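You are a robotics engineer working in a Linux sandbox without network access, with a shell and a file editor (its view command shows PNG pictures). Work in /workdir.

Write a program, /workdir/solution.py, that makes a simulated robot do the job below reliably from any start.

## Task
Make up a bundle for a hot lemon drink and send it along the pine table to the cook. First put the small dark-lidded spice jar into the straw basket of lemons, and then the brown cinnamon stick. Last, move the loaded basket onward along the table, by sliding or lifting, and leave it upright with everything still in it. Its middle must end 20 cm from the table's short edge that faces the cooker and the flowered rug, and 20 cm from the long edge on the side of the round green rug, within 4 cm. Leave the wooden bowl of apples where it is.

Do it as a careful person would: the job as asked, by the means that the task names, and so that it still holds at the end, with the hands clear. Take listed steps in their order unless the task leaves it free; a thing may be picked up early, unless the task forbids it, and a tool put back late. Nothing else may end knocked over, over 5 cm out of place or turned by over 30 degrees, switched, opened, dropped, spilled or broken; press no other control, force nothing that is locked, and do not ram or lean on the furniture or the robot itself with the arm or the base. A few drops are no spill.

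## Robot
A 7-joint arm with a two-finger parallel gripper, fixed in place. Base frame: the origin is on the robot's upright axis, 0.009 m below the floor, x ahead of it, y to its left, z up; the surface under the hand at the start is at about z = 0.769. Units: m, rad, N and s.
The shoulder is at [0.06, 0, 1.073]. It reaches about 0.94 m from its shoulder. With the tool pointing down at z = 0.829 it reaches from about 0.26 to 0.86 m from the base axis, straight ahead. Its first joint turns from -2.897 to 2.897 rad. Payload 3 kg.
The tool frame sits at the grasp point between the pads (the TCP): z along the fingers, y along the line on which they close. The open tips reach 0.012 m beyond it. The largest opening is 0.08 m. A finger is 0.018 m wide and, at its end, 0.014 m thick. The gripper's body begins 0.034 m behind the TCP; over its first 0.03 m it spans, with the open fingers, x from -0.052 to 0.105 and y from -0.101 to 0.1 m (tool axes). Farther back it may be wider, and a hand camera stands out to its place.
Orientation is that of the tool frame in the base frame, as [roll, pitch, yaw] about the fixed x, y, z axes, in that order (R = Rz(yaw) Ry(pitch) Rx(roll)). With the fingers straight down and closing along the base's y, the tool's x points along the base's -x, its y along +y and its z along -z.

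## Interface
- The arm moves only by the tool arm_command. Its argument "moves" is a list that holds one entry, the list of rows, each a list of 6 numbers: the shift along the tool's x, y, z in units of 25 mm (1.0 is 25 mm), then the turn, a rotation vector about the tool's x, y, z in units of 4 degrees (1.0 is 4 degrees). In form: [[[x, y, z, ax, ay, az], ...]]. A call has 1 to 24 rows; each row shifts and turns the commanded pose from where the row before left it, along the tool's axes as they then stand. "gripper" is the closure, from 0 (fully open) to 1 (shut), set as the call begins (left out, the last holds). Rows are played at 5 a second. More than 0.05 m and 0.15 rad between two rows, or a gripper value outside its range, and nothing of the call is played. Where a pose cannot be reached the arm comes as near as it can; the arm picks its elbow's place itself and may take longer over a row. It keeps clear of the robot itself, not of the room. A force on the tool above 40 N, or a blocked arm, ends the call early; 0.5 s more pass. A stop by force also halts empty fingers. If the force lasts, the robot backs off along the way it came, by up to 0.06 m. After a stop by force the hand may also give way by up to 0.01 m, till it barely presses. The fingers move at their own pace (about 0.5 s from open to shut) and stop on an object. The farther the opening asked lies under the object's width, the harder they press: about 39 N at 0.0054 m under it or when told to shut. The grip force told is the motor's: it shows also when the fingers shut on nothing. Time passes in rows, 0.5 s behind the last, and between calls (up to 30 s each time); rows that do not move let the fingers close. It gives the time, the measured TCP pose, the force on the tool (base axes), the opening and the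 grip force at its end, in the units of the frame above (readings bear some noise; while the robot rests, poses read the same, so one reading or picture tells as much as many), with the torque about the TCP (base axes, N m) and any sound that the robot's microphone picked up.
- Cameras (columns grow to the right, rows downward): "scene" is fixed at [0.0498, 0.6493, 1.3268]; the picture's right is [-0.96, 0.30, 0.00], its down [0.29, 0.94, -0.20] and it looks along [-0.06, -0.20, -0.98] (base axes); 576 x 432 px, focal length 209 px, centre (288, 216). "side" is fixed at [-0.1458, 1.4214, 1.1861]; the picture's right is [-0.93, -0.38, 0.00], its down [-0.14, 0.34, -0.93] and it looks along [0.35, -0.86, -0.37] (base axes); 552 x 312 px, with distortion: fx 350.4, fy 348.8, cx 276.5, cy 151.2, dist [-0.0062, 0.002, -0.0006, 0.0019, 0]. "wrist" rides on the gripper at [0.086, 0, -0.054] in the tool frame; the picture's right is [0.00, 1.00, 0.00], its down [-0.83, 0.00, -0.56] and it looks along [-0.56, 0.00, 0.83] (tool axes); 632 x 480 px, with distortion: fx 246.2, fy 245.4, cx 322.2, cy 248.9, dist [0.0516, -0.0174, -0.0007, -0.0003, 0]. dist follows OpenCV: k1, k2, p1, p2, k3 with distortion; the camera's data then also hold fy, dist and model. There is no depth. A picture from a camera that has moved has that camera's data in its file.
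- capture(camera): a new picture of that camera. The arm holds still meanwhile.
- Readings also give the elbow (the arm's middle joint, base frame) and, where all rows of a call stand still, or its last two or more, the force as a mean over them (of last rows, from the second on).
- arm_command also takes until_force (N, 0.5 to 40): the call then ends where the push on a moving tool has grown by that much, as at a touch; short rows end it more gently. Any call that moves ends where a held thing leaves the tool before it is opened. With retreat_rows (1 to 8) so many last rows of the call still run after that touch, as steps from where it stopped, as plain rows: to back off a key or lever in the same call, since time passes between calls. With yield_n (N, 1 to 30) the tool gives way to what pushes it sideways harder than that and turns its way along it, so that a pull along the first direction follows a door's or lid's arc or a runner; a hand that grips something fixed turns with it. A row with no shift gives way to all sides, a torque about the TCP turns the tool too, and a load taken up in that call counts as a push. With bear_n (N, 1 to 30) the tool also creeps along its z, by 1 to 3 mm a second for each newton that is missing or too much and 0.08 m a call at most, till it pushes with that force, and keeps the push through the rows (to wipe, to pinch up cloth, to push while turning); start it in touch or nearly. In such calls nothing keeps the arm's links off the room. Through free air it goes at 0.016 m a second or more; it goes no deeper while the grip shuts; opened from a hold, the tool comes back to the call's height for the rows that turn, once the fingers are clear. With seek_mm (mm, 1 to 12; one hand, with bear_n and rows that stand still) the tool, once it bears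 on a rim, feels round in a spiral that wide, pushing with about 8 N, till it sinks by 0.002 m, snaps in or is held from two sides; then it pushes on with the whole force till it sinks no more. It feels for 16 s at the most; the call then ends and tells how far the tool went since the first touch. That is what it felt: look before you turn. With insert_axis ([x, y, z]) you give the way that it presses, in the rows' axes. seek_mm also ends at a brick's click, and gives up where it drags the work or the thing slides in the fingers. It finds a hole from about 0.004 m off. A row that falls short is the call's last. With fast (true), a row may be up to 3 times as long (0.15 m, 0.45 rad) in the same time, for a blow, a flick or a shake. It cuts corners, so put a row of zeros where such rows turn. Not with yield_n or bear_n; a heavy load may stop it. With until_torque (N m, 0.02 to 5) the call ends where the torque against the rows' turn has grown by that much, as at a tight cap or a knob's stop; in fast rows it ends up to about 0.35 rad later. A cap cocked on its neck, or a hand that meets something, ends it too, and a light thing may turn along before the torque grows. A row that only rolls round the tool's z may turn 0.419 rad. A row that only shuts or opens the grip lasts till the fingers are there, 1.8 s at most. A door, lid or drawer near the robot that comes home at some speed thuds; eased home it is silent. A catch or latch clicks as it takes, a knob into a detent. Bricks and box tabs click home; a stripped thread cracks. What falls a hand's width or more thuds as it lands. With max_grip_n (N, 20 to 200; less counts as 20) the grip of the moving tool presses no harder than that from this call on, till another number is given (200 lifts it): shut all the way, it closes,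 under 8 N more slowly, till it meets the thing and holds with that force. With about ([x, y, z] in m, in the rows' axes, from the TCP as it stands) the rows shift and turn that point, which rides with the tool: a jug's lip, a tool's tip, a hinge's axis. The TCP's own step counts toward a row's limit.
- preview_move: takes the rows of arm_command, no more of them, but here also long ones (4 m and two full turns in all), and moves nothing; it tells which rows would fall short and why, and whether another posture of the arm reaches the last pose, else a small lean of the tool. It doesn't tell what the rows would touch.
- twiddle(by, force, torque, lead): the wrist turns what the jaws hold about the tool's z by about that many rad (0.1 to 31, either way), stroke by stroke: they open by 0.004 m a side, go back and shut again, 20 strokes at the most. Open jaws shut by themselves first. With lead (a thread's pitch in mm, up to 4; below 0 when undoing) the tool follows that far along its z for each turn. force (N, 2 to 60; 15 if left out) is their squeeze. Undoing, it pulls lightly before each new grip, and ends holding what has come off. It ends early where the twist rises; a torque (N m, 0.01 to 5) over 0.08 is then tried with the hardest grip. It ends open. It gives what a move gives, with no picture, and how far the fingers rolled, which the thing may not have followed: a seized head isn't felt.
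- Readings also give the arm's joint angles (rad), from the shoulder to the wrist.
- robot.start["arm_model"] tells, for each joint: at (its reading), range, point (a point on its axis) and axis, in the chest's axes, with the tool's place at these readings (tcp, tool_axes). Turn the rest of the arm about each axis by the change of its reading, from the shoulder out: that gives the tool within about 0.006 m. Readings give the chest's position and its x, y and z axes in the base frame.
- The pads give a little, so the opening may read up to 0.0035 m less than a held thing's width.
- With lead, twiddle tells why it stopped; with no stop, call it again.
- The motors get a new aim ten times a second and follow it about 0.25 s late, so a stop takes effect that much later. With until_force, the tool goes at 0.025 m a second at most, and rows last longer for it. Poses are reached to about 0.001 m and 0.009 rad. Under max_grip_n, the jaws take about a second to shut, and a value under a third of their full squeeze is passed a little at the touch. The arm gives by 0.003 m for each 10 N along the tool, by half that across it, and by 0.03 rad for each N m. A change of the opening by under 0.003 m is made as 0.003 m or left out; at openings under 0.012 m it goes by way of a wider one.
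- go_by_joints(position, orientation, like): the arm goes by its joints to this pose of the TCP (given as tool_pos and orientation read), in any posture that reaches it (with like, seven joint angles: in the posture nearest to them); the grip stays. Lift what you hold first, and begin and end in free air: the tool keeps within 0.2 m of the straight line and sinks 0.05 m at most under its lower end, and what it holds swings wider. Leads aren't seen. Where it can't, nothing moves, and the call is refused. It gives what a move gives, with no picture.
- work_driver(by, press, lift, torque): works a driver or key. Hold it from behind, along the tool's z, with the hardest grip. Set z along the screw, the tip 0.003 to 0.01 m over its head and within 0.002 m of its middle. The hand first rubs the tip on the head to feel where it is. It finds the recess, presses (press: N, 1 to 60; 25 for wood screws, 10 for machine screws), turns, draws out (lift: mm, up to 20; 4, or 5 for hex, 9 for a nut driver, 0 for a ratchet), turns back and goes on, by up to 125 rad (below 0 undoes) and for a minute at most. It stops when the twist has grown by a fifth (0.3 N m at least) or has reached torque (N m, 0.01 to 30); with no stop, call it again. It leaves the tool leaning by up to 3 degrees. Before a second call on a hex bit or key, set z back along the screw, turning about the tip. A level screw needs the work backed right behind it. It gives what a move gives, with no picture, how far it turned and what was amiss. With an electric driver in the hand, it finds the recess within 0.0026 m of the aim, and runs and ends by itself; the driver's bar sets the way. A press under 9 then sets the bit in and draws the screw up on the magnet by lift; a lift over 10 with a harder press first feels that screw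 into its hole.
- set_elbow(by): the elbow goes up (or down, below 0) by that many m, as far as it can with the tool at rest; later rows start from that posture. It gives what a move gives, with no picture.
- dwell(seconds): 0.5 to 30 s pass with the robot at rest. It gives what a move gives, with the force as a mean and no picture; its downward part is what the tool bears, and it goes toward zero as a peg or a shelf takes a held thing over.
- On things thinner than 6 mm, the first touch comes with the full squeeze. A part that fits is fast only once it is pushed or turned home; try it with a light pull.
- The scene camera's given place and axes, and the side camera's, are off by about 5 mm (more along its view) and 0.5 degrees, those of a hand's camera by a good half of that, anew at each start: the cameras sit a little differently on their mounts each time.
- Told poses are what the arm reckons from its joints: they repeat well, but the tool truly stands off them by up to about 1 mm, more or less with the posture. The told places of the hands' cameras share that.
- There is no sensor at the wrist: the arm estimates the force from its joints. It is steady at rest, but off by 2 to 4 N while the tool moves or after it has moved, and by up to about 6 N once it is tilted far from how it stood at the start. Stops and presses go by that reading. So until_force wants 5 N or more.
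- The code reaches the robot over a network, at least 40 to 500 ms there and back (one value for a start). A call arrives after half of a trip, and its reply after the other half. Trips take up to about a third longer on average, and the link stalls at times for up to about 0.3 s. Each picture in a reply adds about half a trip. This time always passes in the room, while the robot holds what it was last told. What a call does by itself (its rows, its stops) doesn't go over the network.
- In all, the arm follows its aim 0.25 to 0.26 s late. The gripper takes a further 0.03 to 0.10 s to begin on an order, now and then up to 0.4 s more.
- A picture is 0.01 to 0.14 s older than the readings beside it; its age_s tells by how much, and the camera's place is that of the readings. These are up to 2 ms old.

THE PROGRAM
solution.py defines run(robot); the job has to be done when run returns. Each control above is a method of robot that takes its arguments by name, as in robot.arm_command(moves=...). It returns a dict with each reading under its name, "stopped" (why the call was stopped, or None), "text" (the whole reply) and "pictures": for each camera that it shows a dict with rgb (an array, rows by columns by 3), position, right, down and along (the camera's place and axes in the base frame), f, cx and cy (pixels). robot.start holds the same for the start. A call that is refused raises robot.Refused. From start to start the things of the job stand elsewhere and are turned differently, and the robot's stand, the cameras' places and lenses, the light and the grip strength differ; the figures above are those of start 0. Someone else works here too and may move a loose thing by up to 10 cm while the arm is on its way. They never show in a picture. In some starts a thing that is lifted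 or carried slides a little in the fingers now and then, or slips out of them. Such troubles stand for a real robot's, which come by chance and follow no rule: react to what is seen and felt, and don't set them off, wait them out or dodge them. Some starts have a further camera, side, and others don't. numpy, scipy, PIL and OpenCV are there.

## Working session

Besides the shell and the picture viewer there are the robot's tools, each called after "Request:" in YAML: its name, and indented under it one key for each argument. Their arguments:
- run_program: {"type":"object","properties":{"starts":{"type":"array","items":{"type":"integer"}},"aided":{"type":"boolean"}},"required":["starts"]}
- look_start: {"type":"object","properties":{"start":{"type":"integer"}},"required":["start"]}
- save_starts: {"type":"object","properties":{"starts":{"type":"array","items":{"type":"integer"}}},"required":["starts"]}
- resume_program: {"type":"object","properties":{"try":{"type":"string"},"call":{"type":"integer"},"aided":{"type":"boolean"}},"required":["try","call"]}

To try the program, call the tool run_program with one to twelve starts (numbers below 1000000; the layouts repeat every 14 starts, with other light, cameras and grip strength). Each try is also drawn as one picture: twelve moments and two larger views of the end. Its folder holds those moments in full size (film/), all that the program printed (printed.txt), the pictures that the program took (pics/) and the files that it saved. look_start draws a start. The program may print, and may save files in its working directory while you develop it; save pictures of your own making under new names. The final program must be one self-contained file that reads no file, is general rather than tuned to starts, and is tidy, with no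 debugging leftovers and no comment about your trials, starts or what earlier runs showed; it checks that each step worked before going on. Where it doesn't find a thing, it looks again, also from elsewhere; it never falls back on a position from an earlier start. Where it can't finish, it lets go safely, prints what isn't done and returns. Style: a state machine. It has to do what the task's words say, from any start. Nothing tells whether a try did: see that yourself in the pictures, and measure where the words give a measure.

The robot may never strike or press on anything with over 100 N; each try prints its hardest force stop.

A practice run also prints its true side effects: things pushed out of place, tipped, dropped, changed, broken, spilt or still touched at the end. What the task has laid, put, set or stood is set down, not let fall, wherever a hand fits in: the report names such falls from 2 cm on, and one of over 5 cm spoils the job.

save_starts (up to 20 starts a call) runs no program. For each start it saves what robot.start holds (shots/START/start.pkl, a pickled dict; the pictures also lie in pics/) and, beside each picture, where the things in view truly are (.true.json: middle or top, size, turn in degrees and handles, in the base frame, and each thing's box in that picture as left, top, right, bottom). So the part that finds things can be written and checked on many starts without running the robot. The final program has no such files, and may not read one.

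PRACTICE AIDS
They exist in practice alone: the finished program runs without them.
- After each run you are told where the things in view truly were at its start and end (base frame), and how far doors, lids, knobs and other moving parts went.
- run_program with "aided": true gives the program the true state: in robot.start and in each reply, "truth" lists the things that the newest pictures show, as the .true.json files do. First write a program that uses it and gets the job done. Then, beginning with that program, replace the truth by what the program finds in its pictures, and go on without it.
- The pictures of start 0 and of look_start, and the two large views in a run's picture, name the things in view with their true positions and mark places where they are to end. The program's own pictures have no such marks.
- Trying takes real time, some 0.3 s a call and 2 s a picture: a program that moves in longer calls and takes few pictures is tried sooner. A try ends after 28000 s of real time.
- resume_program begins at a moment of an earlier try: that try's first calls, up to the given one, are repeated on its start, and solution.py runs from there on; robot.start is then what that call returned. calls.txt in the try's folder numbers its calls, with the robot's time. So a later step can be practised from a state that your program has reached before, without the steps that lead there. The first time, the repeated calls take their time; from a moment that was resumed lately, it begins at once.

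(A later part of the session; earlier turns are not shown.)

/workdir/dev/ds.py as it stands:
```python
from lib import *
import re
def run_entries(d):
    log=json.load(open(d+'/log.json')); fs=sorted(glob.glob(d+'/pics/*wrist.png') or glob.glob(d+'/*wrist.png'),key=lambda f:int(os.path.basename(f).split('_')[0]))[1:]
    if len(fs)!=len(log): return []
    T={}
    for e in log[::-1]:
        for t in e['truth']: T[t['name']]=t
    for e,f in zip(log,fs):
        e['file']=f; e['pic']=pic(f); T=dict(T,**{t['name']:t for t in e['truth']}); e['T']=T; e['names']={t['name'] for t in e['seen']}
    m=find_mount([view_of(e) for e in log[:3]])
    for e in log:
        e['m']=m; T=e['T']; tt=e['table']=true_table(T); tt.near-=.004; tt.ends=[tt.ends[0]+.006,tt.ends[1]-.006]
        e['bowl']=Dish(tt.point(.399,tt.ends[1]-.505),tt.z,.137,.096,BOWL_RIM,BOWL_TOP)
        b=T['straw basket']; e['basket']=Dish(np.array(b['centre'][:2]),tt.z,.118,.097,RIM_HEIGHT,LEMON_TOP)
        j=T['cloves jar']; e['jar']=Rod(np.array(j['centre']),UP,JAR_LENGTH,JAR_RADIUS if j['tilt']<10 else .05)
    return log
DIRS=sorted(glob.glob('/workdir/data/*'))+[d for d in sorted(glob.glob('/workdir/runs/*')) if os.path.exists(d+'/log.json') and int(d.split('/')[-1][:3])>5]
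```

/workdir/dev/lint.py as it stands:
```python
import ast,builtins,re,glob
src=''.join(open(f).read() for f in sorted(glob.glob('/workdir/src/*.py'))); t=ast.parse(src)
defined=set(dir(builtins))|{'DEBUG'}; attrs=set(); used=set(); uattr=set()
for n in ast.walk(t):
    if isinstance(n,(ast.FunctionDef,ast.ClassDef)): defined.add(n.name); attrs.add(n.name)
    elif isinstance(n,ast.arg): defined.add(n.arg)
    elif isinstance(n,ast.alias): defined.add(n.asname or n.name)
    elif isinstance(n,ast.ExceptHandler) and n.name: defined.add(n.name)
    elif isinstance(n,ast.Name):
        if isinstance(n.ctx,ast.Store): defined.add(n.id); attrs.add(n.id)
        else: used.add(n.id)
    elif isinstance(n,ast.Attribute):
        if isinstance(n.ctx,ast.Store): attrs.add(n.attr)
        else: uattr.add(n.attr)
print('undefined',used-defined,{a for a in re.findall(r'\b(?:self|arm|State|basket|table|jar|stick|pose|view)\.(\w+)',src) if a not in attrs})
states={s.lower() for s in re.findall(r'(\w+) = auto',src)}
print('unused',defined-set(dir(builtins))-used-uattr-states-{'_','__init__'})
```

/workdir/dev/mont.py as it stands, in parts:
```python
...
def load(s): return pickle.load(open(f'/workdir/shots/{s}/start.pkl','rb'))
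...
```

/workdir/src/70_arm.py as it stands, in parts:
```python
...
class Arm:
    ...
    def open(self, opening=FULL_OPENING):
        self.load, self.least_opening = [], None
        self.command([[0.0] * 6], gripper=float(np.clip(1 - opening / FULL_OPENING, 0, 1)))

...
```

```bash
cd /workdir && cat src/50_stick.py src/60_plans.py src/70_arm.py
```

```text
# ------------------------------------------------------------------ the stick


def brownness(rgb):
    return redness(rgb) - 0.5 * lightness(rgb)


def ridges(values, valid, grid, half, flank, least):
    """The narrow bars that stand out most from their flanks: contrast, middle and angle."""
    filling = masked_blur(values, valid, 0.02 / grid.step)
    values = blur(np.where(valid, values, filling), 0.14 * flank / grid.step)

    def shifted(image, by):
        return np.roll(image, np.round(grid.axes @ by / grid.step).astype(int), axis=(0, 1))

    scores = []
    for way in CIRCLE[:len(CIRCLE) // 2]:
        aside = flank * left_of(way)
        ridge = (values - np.maximum(shifted(values, aside), shifted(values, -aside))) * valid
        scores.append(sum(shifted(ridge, along * way) for along in np.linspace(-half, half, 7)) / 7)
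    best, bars = np.max(scores, axis=0), []
    while len(bars) < 6 and best.max() > least:
        cell = np.unravel_index(best.argmax(), best.shape)
        way = CIRCLE[np.argmax([score[cell] for score in scores])]
        bars.append((best[cell], grid.xy[cell], heading(way)))
        best[length(grid.xy - grid.xy[cell]) < 0.05] = 0
    return bars


def fit_stick(view, middle, angle, z):
    """The level stick near a rough middle and angle, with a score for how real it looks."""
    grid = Grid(middle, 0.075, 0.0005, angle)
    rgb, valid = view.flatten(grid, z)
    colour = np.dstack([lightness(rgb), 2 * redness(rgb), 2 * blueness(rgb)])
    sides = length(ndimage.gaussian_filter(colour, (4, 1, 0), order=(0, 1, 0))) * valid
    lines = [(middle + aside * grid.axes[1], unit(angle + turn), radius)
             for aside in np.linspace(-0.007, 0.007, 21) for turn in np.linspace(-0.3, 0.3, 35)
             for radius in (0.0055, 0.0063, 0.0071)]
    run = np.linspace(-0.028, 0.028, 24)[:, None]
    edges = np.array([[point + run * way + side * radius * left_of(way) for side in (-1, 1)]
                      for point, way, radius in lines])
    strengths = grid.read(sides, edges)
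    best = np.sqrt(strengths).sum(axis=(1, 2)).argmax()
    middle, way, _ = lines[best]

    # Along the axis, the ends are where the colour leaves the stick's own.
    run = np.arange(-0.07, 0.07, grid.step)
    band = middle + run[:, None] * way + np.linspace(-0.003, 0.003, 7)[:, None, None] * left_of(way)
    profile = np.stack([grid.read(colour[..., i], band) for i in range(3)], axis=-1)
    unlike = length(profile - np.median(profile[:, abs(run) < 0.025], axis=1, keepdims=True))
    rise = ndimage.gaussian_filter1d(np.minimum(unlike.mean(axis=0), 1), 2, order=1)
    spans = run - run[:, None]
    fitting = (spans > STICK_LENGTHS[0]) & (spans < STICK_LENGTHS[1])
    first, last = np.unravel_index(np.where(fitting, rise - rise[:, None], -1).argmax(), spans.shape)
    middle = middle + (run[first] + run[last]) / 2 * way
    slant = abs((middle - view.position[:2]) @ way) / (view.position[2] - z)
    span = spans[first, last] - 1.5 * STICK_RADIUS * slant

    side, end = np.percentile(strengths[best], 30, axis=1).min(), min(-rise[first], rise[last])
    crisp = np.sqrt(side * max(end, 0)) / (view.focal[0] * grid.step)
    blotchy = unlike[:, first + 10:last - 10].mean()
    brown = 0.38 < np.median(profile[:, first:last, 1]) / 2 < 0.85
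    return brown * crisp / (1 + 10 * blotchy), Rod(at(middle, z), at(way, 0), span, STICK_RADIUS)


def sticks_on_table(view, table, bodies):
    """Scores and Rods. Unlike a knot or a shadow, the stick has crisp edges all round."""
    grid, z = table.grid(0.002), table.z + STICK_RADIUS
    rgb, valid = view.flatten(grid, z, bodies)
    valid &= (table.margin(grid.xy) > 0.005) & (length(at(grid.xy, z) - view.position) < 0.7)
    fits = [fit_stick(view, middle, angle, z)
            for _, middle, angle in ridges(brownness(rgb), valid, grid, 0.036, 0.024, 0.18)]
    DEBUG.append(sorted(f[0] for f in fits)[::-1][:2])
    return [(score, rod) for score, rod in fits if score > 0.09 and grid.read(valid * 1.0, rod.centre) > 0.9]


def sticks_over_basket(view, basket, bodies):
    """Scores and Rods. Among straw and lemons, the stick is the only red thing."""
    grid, z = Grid(basket.centre, basket.radius + 0.05, 0.0015), basket.z + LEMON_MIDDLE
    rgb, valid = view.flatten(grid, z, bodies)
    valid &= length(grid.xy - basket.centre) < basket.radius
    DEBUG.append([r[0] for r in ridges(redness(rgb), valid, grid, 0.018, 0.016, 0.05)[:1]])
    return [(score, fit_stick(view, middle, angle, z)[1])
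            for score, middle, angle in ridges(redness(rgb), valid, grid, 0.018, 0.016, 0.24)[:1]]


def best_sightings(views, sight, within):
    """The views and Rods that agree with the best of all sightings, which comes first."""
    seen = sorted([(score, view, rod) for view in views for score, rod in sight(view)],
                  key=lambda each: -each[0])
    return [(view, rod) for _, view, rod in seen if length(rod.middle - seen[0][2].middle) < within]


def find_stick(views, table, basket, others):
    """The stick, or None. Over the basket, its height comes from two views."""
    seen = best_sightings(views, lambda view: sticks_on_table(view, table, [basket, *others]), 0.006)
    if seen:
        return replace(seen[0][1], middle=np.mean([rod.middle for _, rod in seen], axis=0))
    seen = best_sightings(views, lambda view: sticks_over_basket(view, basket, others), 0.04)
    if len(seen) > 1:
        point, _ = crossing([(view, view.project(rod.middle)) for view, rod in seen])
        height = np.clip(point[2] - table.z, STICK_RADIUS, LEMON_TOP)
        return replace(seen[0][1], middle=at(point, table.z + height))
    return seen[0][1] if seen else None


def stick_stays(view, table, stick):
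    """Whether the view shows a dark brown bar all along where the stick was found."""
    grid = Grid(stick.centre, 0.06, 0.001)
    rgb, valid = view.flatten(grid, stick.middle[2])
    brown = blur(np.where(valid & (table.margin(grid.xy) > 0.004), brownness(rgb), np.nan), 0.7)
    line = stick.centre + np.linspace(-0.42, 0.42, 9)[:, None] * stick.span * stick.axis[:2]
    contrast = grid.read(brown, line) - np.nanmedian(brown)
    DEBUG.append(contrast)
    return (contrast > 0.17).sum() >= 3 and not (contrast < 0.1).any()


# ------------------------------------------------------------------ plans


def clearance(pose, opening, bodies):
    """How near the hand comes to the bodies on the last of its way into a pose."""
    parts = np.concatenate([HAND, finger(-1, opening), finger(1, opening)])
    points = np.concatenate([pose.backed(back).place(parts) for back in (0, 0.04, 0.08)])
    return min(body.distance(points).min() for body in bodies)


def ranked(options, bodies):
    """Of (cost, pose, opening), the grasps that are in reach and clear of the bodies, best first."""
    rated = [(clearance(pose, opening, bodies), cost, pose, opening)
             for cost, pose, opening in options if pose.in_reach()]
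    rated.sort(key=lambda each: each[1] - min(each[0], 0.012))
    return [(pose, opening) for gap, _, pose, opening in rated if gap > 0.004]


def open_spot(table, bodies):
    """A handy place on the table, as far as may be from its edges and from the bodies."""
    spots = table.grid(0.02).xy.reshape(-1, 2)
    spots = spots[abs(length(spots - SHOULDER[:2]) - 0.53) < 0.09]
    gaps = [body.distance(at(spots, table.z + 0.02)) for body in bodies]
    return spots[np.min([1.3 * table.margin(spots), *gaps], axis=0).argmax()]


def route(start, goal, table, bowl, width):
    """Points that lead to the goal, `width` clear of the bowl and on the robot's side of it."""
    keep = min(bowl.radius + width, length(goal - bowl.centre))
    side = -np.sign((goal - start) @ table.along)
    points = [start]
    while length(goal - points[-1]) > STEADY and len(points) < 80:
        point = points[-1] + 0.98 * STEADY * unit(heading(goal - points[-1]))
        if length(point - bowl.centre) < keep:
            angle = heading(points[-1] - bowl.centre) + 0.98 * side * STEADY / keep
            point = bowl.centre + keep * unit(angle)
        points.append(point)
    return points[1:] + [goal]


def jar_grasps(jar, table):
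    """Grasps of the standing jar, from above."""
    position = at(jar.centre, table.z + JAR_LENGTH - JAR_GRIP)
    if jar.from_end(JAR_GRIP)[2] > position[2] + 0.01:
        position = jar.from_end(JAR_GRIP)
    return [(0.002 * abs(turn) + cost, Pose(position, bearing(position) + turn), opening)
            for turn in np.radians(np.arange(-90, 181, 15))
            for cost, opening in ((0.0, FULL_OPENING), (0.004, 0.064))]


def fallen_jar_grasps(jar):
    """Grasps across the fallen jar. The more the hand leans to the lid, the better."""
    yaw = heading(jar.axis)
    leaning = Pose(jar.from_end(JAR_GRIP), yaw, min(jar.tilt, np.radians(50)) * unit(yaw))
    level = [Pose(jar.middle + 0.004 * UP, yaw + turn) for turn in (0, np.pi)]
    return [(cost - 0.2 * opening, pose, opening) for opening in (0.076, 0.06)
            for cost, pose in zip((0.0, 0.02, 0.02), [leaning, *level])]


def jar_rests(jar, grasp, spot):
    """Poses that stand the held jar on a point or, from a level grasp, lay it handily there."""
    if grasp.lean.any():
        return [Pose(spot + (JAR_LENGTH - JAR_GRIP) * UP, yaw,
                     (length(grasp.lean) - jar.tilt) * unit(yaw))
                for yaw in bearing(spot) + np.radians([150, 120, 180, -100])]
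    yaw = bearing(spot) + grasp.yaw - heading(jar.axis)
    return [Pose(spot + (JAR_RADIUS + 0.004) * UP, yaw + turn) for turn in (0, -0.5, -1.0, 1.0)]


def stick_grasps(stick, table):
    """Grasps near an end, with the rest of the stick ahead. Shutting lines up a skew one."""
    options = []
    for rod, skew in itertools.product((stick, stick.reversed()), (0, 0.3, -0.3, 0.6, -0.6)):
        point = rod.from_end(STICK_GRIP + 0.005 * abs(skew))
        pose = Pose(point + (STICK_HEIGHT - STICK_RADIUS) * UP, heading(-rod.axis) + skew)
        cost = 0.012 * abs(skew) + 0.0005 * abs(pose.twist) + 0.002 * (table.margin(point[:2]) < 0.02)
        options.append((cost, pose, 0.036 + 0.02 * abs(skew)))
    return options


def rake_poses(rod, table, vessels):
    """Poses with the fingers behind a lying thing, leaning the way that they will draw it."""
    options = []
    for way in CIRCLE[::2]:
        spot = rod.centre + RAKE_STROKE * way
        room = min(table.margin(spot), *(each.distance(at(spot, table.z + 0.04)) for each in vessels))
        along, across = abs(way @ rod.axis[:2]), abs(way @ left_of(rod.axis)) + 1e-6
        back = along * min(rod.span / 2, (0.016 + rod.radius * along) / across) + rod.radius * across
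        for lean, flip in itertools.product((0.1, 0.35, 0.6, 0.8), (0, np.pi)):
            tips = at(rod.centre - (back + 0.015) * way, table.z + 0.004 + 0.009 * np.sin(lean))
            pose = Pose(tips, heading(way) + flip, lean * way).backed(TIP)
            if room > 0.03 and pose.place(HAND)[:, 2].min() > table.z + 0.008:
                options.append((0.01 * lean - 0.3 * room, pose, 0.03 * (1 - along) ** 2))
    return options


def stick_berths(basket, bowl, span):
    """The roomiest poses that lay the stick on the basket's floor, and the room that each has."""
    ahead = np.linspace(0.003 - STICK_GRIP, span - STICK_GRIP - 0.003, 12)
    shape = np.array([[x, 0, STICK_RADIUS] for x in ahead]
                     + [[x, y, 0] for x in (-0.009, 0, 0.009) for y in (-0.021, 0.021)])
    spots = Grid(basket.centre, basket.foot, 0.002).xy.reshape(-1, 2)
    spots = spots[np.argsort(-basket.room(spots))[:1500]]
    z = basket.z + BASKET_FLOOR + STICK_HEIGHT
    poses, rooms = [], []
    for yaw in np.radians(np.arange(0, 360, 4)):
        outline = shape[:, :2] @ [unit(yaw), left_of(unit(yaw))]
        room = (basket.room(spots[:, None] + outline) - shape[:, 2]).min(axis=1)
        best = Pose(at(spots[room.argmax()], z), yaw)
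        if best.in_reach() and clearance(best, STICK_RELEASE, [bowl]) > 0.015:
            order = np.argsort(-room)[:250]
            poses += [Pose(at(spots[i], z), yaw) for i in order]
            rooms += list(room[order])
    if not poses:
        raise Mishap("the hand can't get into the basket")
    order = np.argsort(rooms)[::-1][:6000]
    return [poses[i] for i in order], np.array(rooms)[order]


def gaps_to_jar(poses, span, places):
    """Per berth and place of the standing jar, the gap from the jar to the stick or the hand."""
    offsets = places - np.array([pose.position[:2] for pose in poses])[:, None]
    ways = unit(np.array([pose.yaw for pose in poses]))[:, None]
    ahead = (offsets * ways).sum(axis=-1)
    aside = length(offsets - ahead[..., None] * ways)
    blocks = ((-STICK_GRIP, span - STICK_GRIP, STICK_RADIUS), (-0.028, 0.028, 0.103),
              (-0.107, 0.053, 0.02))
    return np.min([outside(np.maximum(back - ahead, ahead - front), aside - half)
                   for back, front, half in blocks], axis=0) - JAR_RADIUS


def plan_jar(basket, bowl, span):
    """Where to stand the jar so that the stick fits in too, and the least gap that this leaves."""
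    places = Grid(basket.centre, basket.foot, 0.002).xy.reshape(-1, 2)
    room = basket.room(places) - JAR_RADIUS
    order = np.argsort(-room)[:max(1, min(500, (room > 0.002).sum()))]
    poses, rooms = stick_berths(basket, bowl, span)
    gaps = np.minimum(gaps_to_jar(poses, span, places[order]), rooms[:, None]).max(axis=0)
    gaps = np.minimum(gaps, room[order])
    return places[order][gaps.argmax()], gaps.max()


def plan_stick(basket, bowl, span, jar):
    """The pose that lays the stick beside the jar. A lemon may be brushed, the jar may not."""
    poses, rooms = stick_berths(basket, bowl, span)
    places = np.array([jar.from_end(back)[:2] for back in np.linspace(0.01, jar.span - 0.01, 5)])
    gaps = gaps_to_jar(poses, span, places).min(axis=1)
    DEBUG.append(np.minimum(rooms, np.minimum(gaps, 5 * gaps - 0.012)).max())
    return poses[np.minimum(rooms, np.minimum(gaps, 5 * gaps - 0.012)).argmax()]


def spreading_poses(basket):
    """Poses for the shut fingers between two lemons, the widest gap first."""
    ways = CIRCLE[np.argsort(-basket.room(basket.centre + 0.62 * basket.radius * CIRCLE))]
    return [Pose(at(basket.centre + 0.69 * basket.radius * way, basket.z + LEMON_MIDDLE),
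                 heading(-way)) for way in ways
            if basket.from_lemons(basket.centre + 0.69 * basket.radius * way) > 0.008]


def rim_grips(basket, bowl, jar, path):
    """Grips on the rim between two lemons, each with the poses that it can slide through.

    The basket swings a little in the pinch, so a grip at its side goes that much farther.
    """
    rated, last_way = [], unit(heading(path[-1] - [basket.centre, *path][-2]))
    for way, side in itertools.product(CIRCLE, (-1, 1)):
        pose = Pose(at(basket.centre + (basket.radius - 0.006) * way, basket.z + RIM_HEIGHT - 0.003),
                    heading(way) + side * np.pi / 2, RIM_LEAN * way)
        corners = [(basket.radius - 0.035) * way + aside * left_of(way) for aside in (-0.009, 0.009)]
        room = basket.from_lemons(basket.centre + corners).min()
        if room < -0.002 or not pose.in_reach() or clearance(pose, RIM_OPENING, [bowl, jar]) < 0.006:
            continue
        play = RIM_PLAY * (last_way @ left_of(way)) * left_of(way)
        slide = list(itertools.takewhile(
            lambda each: each.in_reach() and bowl.distance(each.place(HAND)).min() > 0.012,
            (pose.shifted(at(point - basket.centre, 0)) for point in [*path, path[-1] + play])))
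        if slide:
            worth = len(slide) / len(path) + 40 * min(room, 0.006) + 2 * room - 0.02 * abs(pose.twist)
            rated.append((worth, pose, slide))
    return [each[1:] for each in sorted(rated, key=lambda each: -each[0])]


# ------------------------------------------------------------------ the arm


class Arm:
    """Moves, grips and pictures. `load` holds the corners of a held thing in the tool's axes."""

    def __init__(self, robot):
        self.robot, self.reading = robot, robot.start
        self.mount = Mount()
        self.load, self.least_opening = [], None
        self.cramped = False

    @property
    def pose(self):
        return Pose.from_reading(self.reading)

    @property
    def opening(self):
        return self.reading["opening"]

    def shot(self):
        return self.robot.capture(camera="wrist")["pictures"]["wrist"], self.pose, self.opening

    def view(self):
        return View(*self.shot(), self.mount, self.load)

    def steps(self, goals, step, turn=0.13):
        """Poses that lead from here through the goals, no more than a step and a turn apart."""
        poses = [self.pose]
        for goal in goals:
            start = poses[-1]
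            distance = length(goal.position - start.position)
            count = 1 + int(max(distance / step, start.angle_to(goal) / turn))
            poses += [start.toward(goal, (i + 1) / count) for i in range(count)]
        return poses[1:]

    def rows(self, poses):
        return [np.concatenate([
            (after.position - before.position) @ before.matrix / 0.025,
            Rotation.from_matrix(before.matrix.T @ after.matrix).as_rotvec() / np.radians(4),
        ]).tolist() for before, after in zip([self.pose, *poses], poses)]

    def reaches(self, goals):
        """Whether the robot itself expects to get through these poses."""
        try:
            reply = self.robot.preview_move(moves=[self.rows(self.steps(goals, 0.15, 0.6))])
        except self.robot.Refused:
            return False
        return "every row is in reach" in reply["text"]

    def command(self, rows, **options):
        """Play rows. True if a touch that was asked for ended them."""
        self.reading = self.robot.arm_command(moves=[rows], **options)
        stopped = self.reading["stopped"] or ""
        if self.least_opening and ("left the tool" in stopped or self.opening < self.least_opening):
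            self.load, self.least_opening = [], None
            raise Mishap("the thing slipped out of the fingers")
        if stopped and "as was asked" not in stopped:
            raise Mishap(stopped)
        return bool(stopped)

    def follow(self, goals, step=BRISK, **options):
        """Go through the poses. True if a touch that was asked for came first."""
        while goals:
            poses = self.steps(goals, step)
            leg, goals = poses[:24], poses[24:]
            slack = 0.01 + 0.02 * length(leg[-1].position - self.pose.position)
            if self.command(self.rows(leg), **options):
                return True
            pose = self.pose
            if length(leg[-1].position - pose.position) > slack or pose.angle_to(leg[-1]) > 0.15:
                self.cramped = True
                raise Mishap("the arm fell short of its aim")
        return False

    def uncramp(self):
        """From high over the table, go by the joints into an easy posture."""
        yaw = bearing(self.pose.position)
        pose = Pose(at(SHOULDER[:2] + 0.45 * unit(yaw), SURVEY_Z), yaw)
        self.reading = self.robot.go_by_joints(
            position=pose.position.tolist(),
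            orientation=Rotation.from_matrix(pose.matrix).as_euler("xyz").tolist(),
            like=[yaw, -0.2, 0.0, 2.0, 0.0, 1.3, 0.0])
        self.cramped = False

    def feel(self, goal, step=GUARDED):
        """Go gently to a pose. True if something stops the hand twice in the same place."""
        touched = None
        for _ in range(4):
            if touched:
                self.follow([touched.backed(0.004)])
            if not self.follow([goal], CREEPING if touched else step, until_force=TOUCH_FORCE):
                return False
            if touched and length(touched.position - self.pose.position) < 0.002:
                break
            touched = self.pose
        return True

    def open(self, opening=FULL_OPENING):
        self.load, self.least_opening = [], None
        self.command([[0.0] * 6], gripper=float(np.clip(1 - opening / FULL_OPENING, 0, 1)))

    def shut(self, force, widths, thing=None):
        """Grip, and make sure that something of the expected width is between the fingers."""
        before = self.opening
        self.command([[0.0] * 6] * 2, gripper=1.0, max_grip_n=force)
        if not widths[0] < self.opening < widths[1]:
            self.open(before)
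            raise Mishap("the fingers didn't shut on the thing")
        self.least_opening = 0.5 * self.opening
        self.load = [(thing.corners() - self.pose.position) @ self.pose.matrix] if thing else []
```

```bash
cd /workdir && cat src/80_job.py; cat dev/build.sh
```

```text
# ------------------------------------------------------------------ the job


class State(Enum):
    SURVEY = auto()
    GAUGE_TABLE = auto()
    TAKE_STOCK = auto()
    MAKE_ROOM = auto()
    FIND_JAR = auto()
    STAND_JAR_UP = auto()
    TAKE_JAR = auto()
    STOW_JAR = auto()
    FIND_STICK = auto()
    TAKE_STICK = auto()
    STOW_STICK = auto()
    SLIDE_BASKET = auto()
    RECOVER = auto()
    DONE = auto()


class Job:
    """The state machine. Each state has a method of its name, which returns the next state."""

    VISITS = {State.SURVEY: 3, State.TAKE_STOCK: 30}
    USUAL_VISITS = 12

    def __init__(self, robot):
        self.arm = Arm(robot)
        self.visits, self.reseatings = Counter(), Counter()
        self.table = self.goal = self.bowl = self.basket = self.jar = self.stick = None
        self.surveyed = False
        self.views, self.doubted = [], []

    def run(self):
        state = State.SURVEY
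        try:
            while state is not State.DONE:
                state = self.step(state)
        except Stuck as reason:
            self.let_go()
            print(f"Stopped, as {reason}. Not done: {'; '.join(self.undone())}.")
        else:
            print("The jar and the stick are in the basket, which stands "
                  f"{100 * self.off_goal():.1f} cm from the cook's place.")

    def step(self, state):
        self.visits[state] += 1
        if self.visits[state] > self.VISITS.get(state, self.USUAL_VISITS):
            raise Stuck(f"{state.name} was tried too often")
        try:
            return getattr(self, state.name.lower())()
        except (Mishap, self.arm.robot.Refused) as mishap:
            print(f"{state.name}: {mishap}.")
            return State.RECOVER if self.surveyed else State.SURVEY

    def undone(self):
        steps = [f"putting the {name} into the basket"
                 for name, thing in (("jar", self.jar), ("stick", self.stick))
                 if not (self.basket and self.basket.holds(thing))]
        if not self.basket or self.off_goal() > GOAL_TOLERANCE:
            steps.append("moving the basket to the cook")
        return steps or ["the last check"]

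    # States.

    def survey(self):
        """Find the table, the cook's end of it, and roughly what stands on it."""
        turn = (0.0, 0.9, -0.9)[self.visits[State.SURVEY] - 1] or bearing(self.arm.pose.position)
        self.arm.follow([self.arm.pose.at_height(SURVEY_Z)], gripper=0.0)
        shots = []
        for yaw in np.clip(turn, -1.2, 1.2) + np.array([0.45, 0, -0.45]):
            self.arm.follow([Pose(at(SHOULDER[:2] + 0.42 * unit(yaw), SURVEY_Z), yaw)])
            shots.append(self.arm.shot())
        self.arm.mount = find_mount([View(*shot, Mount()) for shot in shots])
        views = [View(*shot, self.arm.mount) for shot in shots]
        table = find_table(views)
        if table is None:
            raise Mishap("the table doesn't show")

        for station, turn in ((-0.4, -1.2), (-0.4, 0), (-0.13, 0), (0.13, 0), (0.4, 0), (0.4, 1.2)):
            self.arm.follow([Pose(at(table.point(0.05, station), SURVEY_Z), table.angle + turn)])
            views.append(self.arm.view())
        table = find_table(views)
        if table is None or None in table.ends:
            raise Mishap("the table's edges don't show")
        self.table, self.goal = table, find_goal(views, table)
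        if self.goal is None:
            raise Mishap("the two rugs don't show")

        middle = table.point(0.35, np.mean(table.ends))
        self.bowl = self.spot_bowl(views) or self.locate("bowl", middle)
        self.basket = self.spot_basket(views) or self.locate("basket", middle)
        self.jar = self.spot_jar(views) or self.locate("jar", middle)
        self.stick = self.spot_stick(views[4:8]) or self.locate("stick", middle)
        return State.GAUGE_TABLE

    def gauge_table(self):
        """Measure the top's height exactly, from close views of an open place."""
        spot = open_spot(self.table, [self.bowl, self.basket, self.jar, self.stick])
        pose = Pose(at(spot, self.table.z + GAUGE_LOOK), bearing(spot))
        self.travel(pose)
        views = []
        for shift in (-0.04, 0, 0.04):
            self.arm.follow([pose.shifted(at(shift * self.table.across, 0))])
            views.append(self.arm.view())
        z = find_height(views, Grid(spot, 0.05, 0.001), self.table.z)
        if abs(z - self.table.z) > 0.011:
            raise Mishap("the table's height is in doubt")
        self.table.z = z
        self.bowl = self.locate("bowl", self.bowl.centre, FAR_LOOK)
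        self.surveyed = True
        return State.TAKE_STOCK

    def take_stock(self):
        """Look into the basket and pick the first step that isn't done."""
        self.basket = self.locate("basket", self.basket.centre)
        jar = self.spot_jar(self.views)
        if not self.basket.holds(jar):
            tight = plan_jar(self.basket, self.bowl, self.stick.span)[1] < 0.002
            return State.MAKE_ROOM if tight and self.visits[State.MAKE_ROOM] < 2 else State.FIND_JAR
        self.jar = jar
        if not self.jar_stowed():
            return State.FIND_JAR
        stick = self.spot_stick(self.views) if self.basket.holds(self.stick) else None
        if not self.basket.holds(stick):
            return State.FIND_STICK
        self.stick = stick
        return self.after_loading() if self.stick_stowed() else State.FIND_STICK

    def make_room(self):
        """Ease two lemons apart, so that both things can be set down on the basket's floor."""
        pose, _ = self.reachable([(pose, 0.0) for pose in spreading_poses(self.basket)
                                  if clearance(pose, 0.045, [self.bowl, self.jar]) > 0.005])
        if pose is None:
            return State.FIND_JAR
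        self.travel(pose.backed(0.06), 0.0)
        if not self.seems_moved(self.basket, basket_stays):
            self.arm.feel(pose)
            self.arm.open(0.028 + 0.008 * self.visits[State.MAKE_ROOM])
            self.arm.open(self.arm.opening - 0.008)
        return State.TAKE_STOCK

    def find_jar(self):
        self.jar = self.locate("jar", self.jar.centre)
        if self.jar_stowed():
            return State.FIND_STICK
        self.reseatings["jar"] += self.basket.holds(self.jar)
        return State.TAKE_JAR if self.jar.tilt < UPRIGHT_TILT else State.STAND_JAR_UP

    def stand_jar_up(self):
        """Set the fallen jar on its foot in an open place, or at least lay it handily there."""
        pose, opening = self.reachable(ranked(fallen_jar_grasps(self.jar), [self.bowl, self.basket]))
        if pose is None:
            self.rake_out(self.jar)
            return State.FIND_JAR
        spot = at(open_spot(self.table, [self.bowl, self.basket, self.stick]), self.table.z)
        rest = max(jar_rests(self.jar, pose, spot), key=Pose.in_reach)
        if not self.grasp_jar(pose, opening):
            return State.FIND_JAR
        self.carry(rest.shifted(0.04 * UP), self.jar)
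        self.set_down(rest, 0.02)
        self.arm.open()
        self.arm.follow([self.arm.pose.backed(0.06)], SLOW)
        return State.TAKE_STOCK

    def take_jar(self):
        grasps = ranked(jar_grasps(self.jar, self.table), [self.bowl])
        pose, opening = self.reachable(grasps)
        if pose is None:
            raise Mishap("the hand can't get at the jar")
        return State.STOW_JAR if self.grasp_jar(pose, opening) else State.FIND_JAR

    def stow_jar(self):
        spot, _ = plan_jar(self.basket, self.bowl, self.stick.span)
        pose = Pose(at(spot, self.table.z + BASKET_FLOOR + JAR_LENGTH - JAR_GRIP), bearing(spot))
        return State.TAKE_STOCK if self.stow(self.jar, pose, 0.058) else State.STOW_JAR

    def find_stick(self):
        self.stick = self.locate("stick", self.stick.centre)
        if self.stick_stowed():
            return self.after_loading()
        self.reseatings["stick"] += self.basket.holds(self.stick)
        return State.TAKE_STICK

    def take_stick(self):
        grasps = ranked(stick_grasps(self.stick, self.table), [self.bowl, self.basket, self.jar])
        pose, opening = self.reachable(grasps)
        if pose is None:
            self.rake_out(self.stick)
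            return State.FIND_STICK
        self.travel(pose.backed(0.03), opening)
        if self.seems_moved(self.stick, stick_stays):
            return State.FIND_STICK
        self.arm.feel(pose)
        if self.seems_moved(self.stick, stick_stays):
            return State.FIND_STICK
        self.arm.shut(SOFT_GRIP, (0.007, 0.018), self.stick)
        return State.STOW_STICK

    def stow_stick(self):
        pose = plan_stick(self.basket, self.bowl, self.stick.span, self.jar)
        return State.TAKE_STOCK if self.stow(self.stick, pose, STICK_RELEASE) else State.STOW_STICK

    def slide_basket(self):
        """Pinch the rim and slide the basket round the bowl, as far as this grip allows."""
        if self.off_goal() > self.basket.radius:
            self.bowl = self.locate("bowl", self.bowl.centre, FAR_LOOK)
        path = route(self.basket.centre, self.goal, self.table, self.bowl, self.basket.radius + 0.015)
        for pose, slide in rim_grips(self.basket, self.bowl, self.jar, path)[:12]:
            if self.arm.reaches(self.way_to(pose) + slide[::-8][::-1]):
                break
        else:
            raise Mishap("no place on the rim is free and in reach")
        self.travel(pose.backed(0.06), RIM_OPENING)
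        if self.seems_moved(self.basket, basket_stays):
            return State.TAKE_STOCK
        if self.arm.feel(pose) and length(self.arm.pose.position - pose.position) > 0.008:
            raise Mishap("the fingers don't get down over the rim")
        self.arm.shut(FIRM_GRIP, (0.003, 0.02))
        offset = self.arm.pose.position - pose.position + 0.002 * UP
        try:
            for first in range(0, len(slide), 5):
                self.arm.follow([each.shifted(offset) for each in slide[first:first + 5]], SLOW)
        finally:
            moved = self.arm.pose.position - pose.position
            self.basket.centre, self.stick.middle = self.basket.centre + moved[:2], self.stick.middle + moved
        self.arm.open(RIM_OPENING)
        self.arm.follow([self.arm.pose.backed(0.07)], SLOW)
        return State.TAKE_STOCK

    def recover(self):
        self.let_go()
        if self.arm.cramped:
            with contextlib.suppress(Mishap):
                self.arm.follow([self.arm.pose.at_height(self.table.z + FAR_LOOK)], STEADY)
            if self.arm.pose.position[2] > self.table.z + CLOSE_LOOK:
                self.arm.uncramp()
        return State.TAKE_STOCK

    # Looking.

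    def spot_bowl(self, views):
        return find_bowl(views, self.table)

    def spot_basket(self, views):
        return find_basket(views, self.table, self.spot_jar(views))

    def spot_jar(self, views):
        return find_jar(views, self.table)

    def spot_stick(self, views):
        return find_stick(views, self.table, self.basket, [self.bowl, self.jar])

    def look_at(self, spot, height):
        """Two views of a place, from side by side."""
        yaw, z = bearing(spot), self.table.z + height
        farthest = 0.075 + np.sqrt(0.705**2 - (z + 0.207 - SHOULDER[2]) ** 2)
        distance = np.clip(length(spot - SHOULDER[:2]) - 0.1 * height, 0.29, farthest)
        views = []
        for side in (-1, 1):
            xy = SHOULDER[:2] + distance * unit(yaw) + side * 0.18 * height * left_of(unit(yaw))
            self.travel(Pose(at(xy, z), yaw), None if self.arm.load else FULL_OPENING)
            views.append(self.arm.view())
        return views

    def locate(self, name, spot, close=CLOSE_LOOK):
        """Measure a thing from right above. If it doesn't show, look around and along the table."""
        stations = np.linspace(self.table.ends[0] + 0.2, self.table.ends[1] - 0.2, 4)
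        near, far = ([(self.table.point(inset, station), FAR_LOOK) for station in stations]
                     for inset in (0.08, 0.4))
        around = [(spot + 0.12 * way, close) for way in CIRCLE[::12]]
        lookouts = [(spot, FAR_LOOK), *near, *around, *far, (spot, close)]
        height, checked = close, []
        while lookouts and len(checked) < 16:
            self.views = self.look_at(spot, height)
            thing = getattr(self, f"spot_{name}")(self.views)
            if height == close:
                if thing and length(thing.centre - spot) < 0.04:
                    return thing
                checked.append(spot)
            fresh = thing and all(length(thing.centre - each) > 0.02 for each in checked)
            spot, height = (thing.centre, close) if fresh else lookouts.pop(0)
        setattr(self, name, None)
        raise Stuck(f"the {name} is nowhere to be seen")

    def seems_moved(self, thing, stays):
        """A last look before a touch. It gives way once two fuller looks have proved it wrong."""
        if stays(self.arm.view(), self.table, thing):
            return False
        self.doubted.append(thing.centre)
        return (length(self.doubted - thing.centre) < 0.006).sum() < 3

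    def jar_stowed(self):
        """In the basket, and standing on its floor unless the hand has tried that in vain."""
        standing = self.basket.seats(self.jar) and self.jar.tilt < UPRIGHT_TILT
        return standing or (self.basket.holds(self.jar) and self.reseatings["jar"] > 1)

    def stick_stowed(self):
        return self.basket.seats(self.stick) or (self.basket.holds(self.stick)
                                                 and self.reseatings["stick"] > 1)

    def off_goal(self):
        return length(self.basket.centre - self.goal)

    def after_loading(self):
        """Aim well inside the tolerance, but don't fuss over the basket for ever."""
        share = min(0.3 + 0.08 * self.visits[State.SLIDE_BASKET], 0.7)
        return State.DONE if self.off_goal() < share * GOAL_TOLERANCE else State.SLIDE_BASKET

    # Moving.

    def way_to(self, goal):
        """Up, across over everything on the table, and down."""
        z = self.table.z + TRAVEL_HEIGHT
        return [pose.at_height(z) for pose in (self.arm.pose, goal)
                if pose.position[2] < z - 0.005] + [goal]

    def travel(self, goal, opening=None):
        """Go to a pose; the fingers take their opening once they are above everything."""
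        if self.arm.pose.position[2] < self.table.z + TRAVEL_HEIGHT - 0.005:
            self.arm.follow([self.arm.pose.at_height(self.table.z + TRAVEL_HEIGHT)], STEADY)
        if opening is not None and abs(opening - self.arm.opening) > 0.003:
            self.arm.open(opening)
        self.arm.follow(self.way_to(goal))

    def reachable(self, grasps):
        """The first of these poses and openings that the arm can get to, or two Nones."""
        return next(((pose, opening) for pose, opening in grasps[:12]
                     if self.arm.reaches(self.way_to(pose.backed(0.04)) + [pose])), (None, None))

    def carry(self, goal, thing=None):
        """Lift the held thing, away from the table's edge, and take it round the bowl."""
        here, z = self.arm.pose, self.table.z + TRAVEL_HEIGHT
        inward = max(0.08 - self.table.inset(here.position[:2]), 0) * self.table.across
        start = here.shifted(at(inward, 0)).at_height(z)
        path = route(start.position[:2], goal.position[:2], self.table, self.bowl, 0.13)
        across = [replace(start.toward(goal, (i + 1) / len(path)), position=at(point, z))
                  for i, point in enumerate(path)]
        try:
            self.arm.follow([here.shifted(0.01 * UP), start], SLOW)
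            self.arm.follow([*across, goal], STEADY)
        finally:
            if thing:
                thing.middle = at(self.arm.pose.position, thing.middle[2])

    def set_down(self, pose, doubt=0.006):
        """Lower the held thing till it rests. Returns how far above the pose that is."""
        if not self.arm.feel(pose.shifted(doubt * UP)):
            self.arm.feel(pose.shifted(-doubt * UP), CREEPING)
        return self.arm.pose.position[2] - pose.position[2]

    def grasp_jar(self, pose, opening):
        """Grip the jar, unless it turns out to have moved."""
        self.travel(pose.backed(0.05), opening)
        if self.seems_moved(self.jar, jar_stays):
            return False
        if self.arm.feel(pose) and length(self.arm.pose.position - pose.position) > 0.008:
            raise Mishap("the fingers don't get down beside the jar")
        self.arm.shut(FIRM_GRIP, (0.036, 0.052), self.jar)
        return True

    def stow(self, thing, pose, opening):
        """Set the held thing down in the basket. False, and still holding, if it needs a new plan."""
        self.carry(pose.shifted(0.09 * UP), thing)
        patience = 0.02 + 0.005 * (self.visits[State.STOW_JAR] + self.visits[State.STOW_STICK])
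        if not self.seems_moved(self.basket, basket_stays) and self.set_down(pose) < patience:
            self.arm.open(opening)
            self.arm.follow([pose.shifted(0.09 * UP)], SLOW)
            return True
        self.basket = self.locate("basket", self.basket.centre)
        self.jar = self.spot_jar(self.views) or self.jar
        return False

    def rake_out(self, rod):
        """Draw a thing that lies too near a vessel to be gripped into the open."""
        vessels = [self.bowl, self.basket]
        pose, opening = self.reachable(ranked(rake_poses(rod, self.table, vessels), vessels))
        if pose is None or self.basket.holds(rod):
            raise Mishap("the hand can't get at the thing")
        self.travel(pose.shifted(0.015 * UP).backed(0.07), opening)
        self.arm.feel(pose.shifted(0.015 * UP))
        self.arm.feel(pose)
        stroke = at(RAKE_STROKE * unit(heading(pose.lean)), 0)
        self.arm.follow([self.arm.pose.shifted(stroke)], GUARDED)
        rod.middle = rod.middle + stroke

    def let_go(self):
        """Set a carried thing down in an open place, open the fingers and lift the hand clear."""
        if not self.surveyed:
            return
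        with contextlib.suppress(Mishap, self.arm.robot.Refused):
            if self.arm.load:
                things = (self.bowl, self.basket, self.jar, self.stick)
                spot = open_spot(self.table, [thing for thing in things if thing])
                hang = max(self.arm.load[0][:, 2].max(), TIP)
                rest = Pose(at(spot, self.table.z + hang), bearing(spot))
                self.carry(rest.shifted(0.04 * UP))
                self.set_down(rest, 0.02)
        with contextlib.suppress(Mishap, self.arm.robot.Refused):
            if self.arm.least_opening:
                self.arm.open(self.arm.opening + 0.016)
            self.arm.follow([self.arm.pose.backed(0.05)], SLOW)


def run(robot):
    Job(robot).run()
#!/bin/bash
cd /workdir
if [ "$1" = final ]; then cat src/*.py | grep -v 'DEBUG\.append' > solution.py; else cat src/*.py dev/trace.py $@ > solution.py; fi
python -c "import ast;exec(open('solution.py').read())" && wc -l solution.py
python dev/lint.py
```

```bash
cd /workdir && cat dev/tr.py dev/trace.py dev/sum.py dev/sub.py; ls dev runs
```

```text
from ds import *
E=run_entries('/workdir/runs/012_start5'); e=E[-1]; tt=e['table']; V=[view_of(x,e['m']) for x in E[-2:]]
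jar=find_jar(V,tt); b=find_basket(V,tt,jar); bowl=e['bowl']; bowl.radius=.14
rng=np.random.default_rng(0); ims=[]
for kind in('stick','jar'):
    im=np.full((500,700,3),255,np.uint8); px=lambda p:(int(350-(p-(b.centre+bowl.centre)/2)@tt.along*900),int(480-tt.inset(p)*900)); n=Counter()
    for d in(b,bowl): cv2.circle(im,px(d.centre),int(d.radius*900),(0,0,0))
    while sum(n.values())<160:
        c=tt.point(rng.uniform(.15,.42),bowl.centre@tt.along+rng.uniform(-.45,.2)); r,L=(.006,.082) if kind=='stick' else (.022,.085)
        rod=Rod(at(c,tt.z+r),at(unit(rng.uniform(0,6.3)),0),L,r); pts=np.array([rod.from_end(x) for x in np.linspace(0,L,5)]); gap=min(d.distance(pts).min() for d in(b,bowl))
        if gap<r or gap>.09 or length(c-b.centre)<.11: continue
        k=0 if ranked(stick_grasps(rod,tt) if kind=='stick' else fallen_jar_grasps(rod),[bowl,b]) else 1 if ranked(rake_poses(rod,tt,[bowl,b]),[bowl,b]) else 2
        n[k]+=1; cv2.line(im,px(pts[0,:2]),px(pts[-1,:2]),[(0,170,0),(255,120,0),(0,0,255)][k],1+(k==2))
    print(kind,n); ims.append(im)
side=cv2.imread('start0/pics/000_side.png'); cv2.imwrite('tmp/a.png',np.hstack(ims))


# ---- development tracing
import builtins, json, time, traceback
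DEBUG=[]; _LOG=[]; _T={}
np.set_printoptions(precision=4,suppress=True,linewidth=220)
def log(*a):
    with open('out.txt','a') as f: builtins.print(*a,file=f)
def print(*a):
    log('PRINT',*a)
    if a not in _T: _T[a]=1; builtins.print(*a)
def _s(x):
    if isinstance(x,Rod): return 'Rod(%s h%.0f t%.0f L%.3f)'%(x.middle,np.degrees(heading(x.axis)),np.degrees(x.tilt),x.span)
    if isinstance(x,Dish): return 'Dish(%s r%.3f)'%(x.centre,x.radius)
    if isinstance(x,Pose): return 'Pose(%s y%.0f tw%.0f l%.0f)'%(x.position,np.degrees(x.yaw),np.degrees(x.twist),np.degrees(length(x.lean)))
    if isinstance(x,(list,tuple)): return '['+', '.join(_s(y) for y in x[:6])+']'
    if isinstance(x,(float,np.floating)): return '%.4g'%x
    return str(x)
def _trace(f,name):
    def g(*a,**k):
        DEBUG.clear(); t=time.process_time(); r=f(*a,**k); log('   ',name,_s(r),_s(DEBUG) if DEBUG else '','%.1fs'%(time.process_time()-t)); return r
    return g
for _n in 'find_mount find_height find_table find_goal find_bowl find_basket find_jar find_stick jar_stays stick_stays plan_jar plan_stick open_spot'.split(): globals()[_n]=_trace(globals()[_n],_n)
for _c,_n in ((Job,'reachable'),(Job,'set_down'),(Arm,'reaches')): setattr(_c,_n,_trace(getattr(_c,_n),_n))
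_step=Job.step
def _st(self,state):
    log('STATE',state.name,self.arm.reading['time_s']); return _step(self,state)
Job.step=_st
class _Spy:
    def __init__(s,r): s.r=r; s.start=r.start; s.Refused=r.Refused; s.last=r.start; s.n=0
    def arm_command(s,**k):
        r=s.last=s.r.arm_command(**k); s.n+=1
        log('      #%d'%s.n,len(k['moves'][0]),{a:b for a,b in k.items() if a!='moves'} or '',_s(Pose.from_reading(r)),'F',r['force'],'q',np.round(r['joint angles'],1)[2:6],'o',r['opening'],r['grasp_force'],r['stopped'] or '',r.get('sound') or ''); return r
    def go_by_joints(s,**k):
        s.n+=1; r=s.last=s.r.go_by_joints(**k); log('      #%d JOINTS'%s.n,_s(Pose.from_reading(r)),r['joint angles'],r['stopped']); return r
    def preview_move(s,**k):
        s.n+=1; r=s.r.preview_move(**k)
        if 'every row' not in r['text']: log('      preview',r['text'][:300].replace('\n',' '))
        return r
    def capture(s,**k):
        r=s.r.capture(**k); s.n+=1; seen=r.get('truth') or []
        _LOG.append(dict(label=str(len(_LOG)),truth=seen,seen=seen,opening=s.last['opening'],p=s.last['tool_pos'],o=s.last['orientation'])); json.dump(_LOG,open('log.json','w'))
        log('      #%d PIC'%s.n,len(_LOG)-1,[(t['name'][:4],t['centre'],t['yaw'],t['tilt']) for t in seen if t['name'][:4] in('clov','stra','cinn')] or ''); return r
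_run=run
def run(robot):
    try: _run(_Spy(robot))
    except Exception: log(traceback.format_exc()); raise
import sys,glob,json,re,numpy as np
for d in sorted(sum([glob.glob('/workdir/runs/%s_*'%a) for a in sys.argv[1:]],[]),key=lambda r:(r.split('/')[-1][:3],int(r.split('start')[1]))):
    o=open(d+'/out.txt').read(); L=json.load(open(d+'/log.json'))
    ab={'SURVEY':'S','GAUGE_TABLE':'G','TAKE_STOCK':'.','MAKE_ROOM':'R','FIND_JAR':'j','STAND_JAR_UP':'U','TAKE_JAR':'J','STOW_JAR':'>','FIND_STICK':'k','TAKE_STICK':'K','STOW_STICK':'>','SLIDE_BASKET':'B','RECOVER':'!'}
    s=d.split('/')[-1]+' '+''.join(ab.get(x,'('+x+')') for x in re.findall(r'STATE (\w+)',o))
    T={}
    for e in L:
        for t in e['truth']: T.setdefault(t['name'][:4],[]).append(t)
    if T:
        t=T['pine'][0]; a=np.radians(t['yaw']); u=np.array([np.cos(a),np.sin(a)]); v=np.array([-u[1],u[0]]); g=np.array(t['top'][:2])+.029*u+.409*v
        f=lambda x:'(%d,%d)'%(round(x@u*1e3),round(x@v*1e3))
        h=re.findall(r'find_height ([\d.]+)',o); gs=re.findall(r'find_goal \[\s*([-\d.]+)\s+([-\d.]+)',o)
        if h: s+=' dz %s'%[round((float(x)-t['top'][2])*1e3,1) for x in h[-2:]]
        if gs: s+=' goal'+f(np.array(gs[-1],float)-g)
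        s+=' basket'+f(np.array(T['stra'][-1]['centre'][:2])-g)+' turn %d'%(T['stra'][-1]['yaw']-T['stra'][0]['yaw'])
        if 'teak' in T: s+=' bowl'+f(np.array(T['teak'][-1]['centre'][:2])-T['teak'][0]['centre'][:2])
        for n in('clov','cinn'): s+=' %s foot %d t%s'%(n,round((T[n][-1]['foot_top_z'][0]-t['top'][2])*1e3),T[n][-1]['tilt'])
    print(s,'down',re.findall(r'set_down ([-\d.e]+)',o))
def sub(f,*pairs):
    f='/workdir/src/'+f if '/' not in f else f
    s=open(f).read()
    for a,b in zip(pairs[::2],pairs[1::2]):
        assert a in s,(f,a)
        s=s.replace(a,b)
    open(f,'w').write(s)
dev:
aided.py
base.py
build.sh
colstat.py
data.py
ds.py
events.py
legs.py
lib.py
lint.py
mont.py
pads.py
plan0.py
quiet.py
show.py
sub.py
sum.py
t1.py
t2.py
t3.py
t4.py
t5.py
t6.py
t7.py
tb.py
tj.py
tj2.py
tr.py
trace.py
ts.py
ts2.py
ts3.py
ts4.py
ts5.py
v1.py

runs:
002_start0
003_start0
004_start0
004_start8
005_start1
005_start10
005_start12
005_start13
005_start14
005_start2
005_start3
005_start4
005_start5
005_start6
005_start7
005_start9
006_start0
006_start2
006_start8
007_start8
008_start0
009_start0
009_start1
009_start10
009_start11
009_start12
009_start3
009_start4
009_start5
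009_start6
009_start7
009_start8
009_start9
010_start0
010_start6
010_start7
010_start8
011_start0
011_start1
011_start8
012_start1
012_start10
012_start11
012_start12
012_start13
012_start3
012_start4
012_start5
012_start9
```

View /workdir/start0/pics/000_side.png

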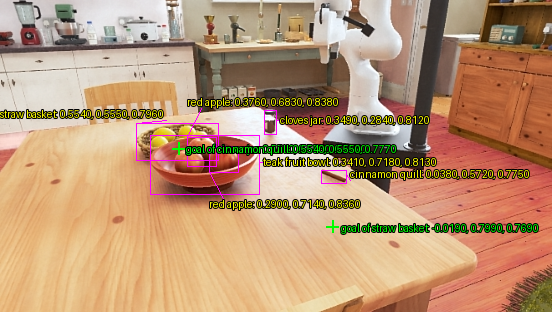

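```bash
cd /workdir && ls shots/0 shots/0/pics && cat > dev/bp.py <<'E'
import pickle,json,glob,numpy as np,cv2
ims=[]
for s in range(20):
    d=pickle.load(open(f'/workdir/shots/{s}/start.pkl','rb'))
    if 'side' not in d['pictures']: continue
    p=d['pictures']['side']; T=json.load(open(glob.glob(f'/workdir/shots/{s}/pics/*side.true.json')[0]))
    T=T if isinstance(T,list) else T['things']
    b=[t for t in T if t['name'].startswith('teak')]
    if not b: continue
    b=b[0]; c=np.array(b['centre']); z0=b['foot_top_z'][0]
    A=np.array([p['right'],p['down'],p['along']]); pos=np.array(p['position'])
    def pr(x):
        l=(x-pos)@A.T; return l[:,:2]/l[:,2:]*[p['f'],p.get('fy',p['f'])]+[p['cx'],p['cy']]
    m=pr(c[None])[0]; S=5
    im=cv2.warpAffine(p['rgb'][...,::-1].copy(),np.array([[S,0,350-S*m[0]],[0,S,200-S*m[1]]]),(700,420),flags=cv2.INTER_CUBIC)
    a=np.linspace(0,6.283,100)
    for h,r in((0,.065),(.022,.09),(.044,.11),(.066,.125),(.088,.137)):
        q=(pr(np.c_[c[0]+r*np.cos(a),c[1]+r*np.sin(a),np.full(100,z0+h)])-m)*S+[350,200]
        for x in q: cv2.circle(im,(int(x[0]),int(x[1])),1,(255,255,0),-1)
    ims.append(im)
    if len(ims)==4: break
cv2.imwrite('/workdir/tmp/a.png',np.vstack([np.hstack(ims[:2]),np.hstack(ims[2:4])]))
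E
python dev/bp.py
```

```text
shots/0:
pics
start.pkl

shots/0/pics:
000_scene.json
000_scene.png
000_scene.true.json
000_side.json
000_side.png
000_side.true.json
000_wrist.json
000_wrist.png
000_wrist.true.json
```

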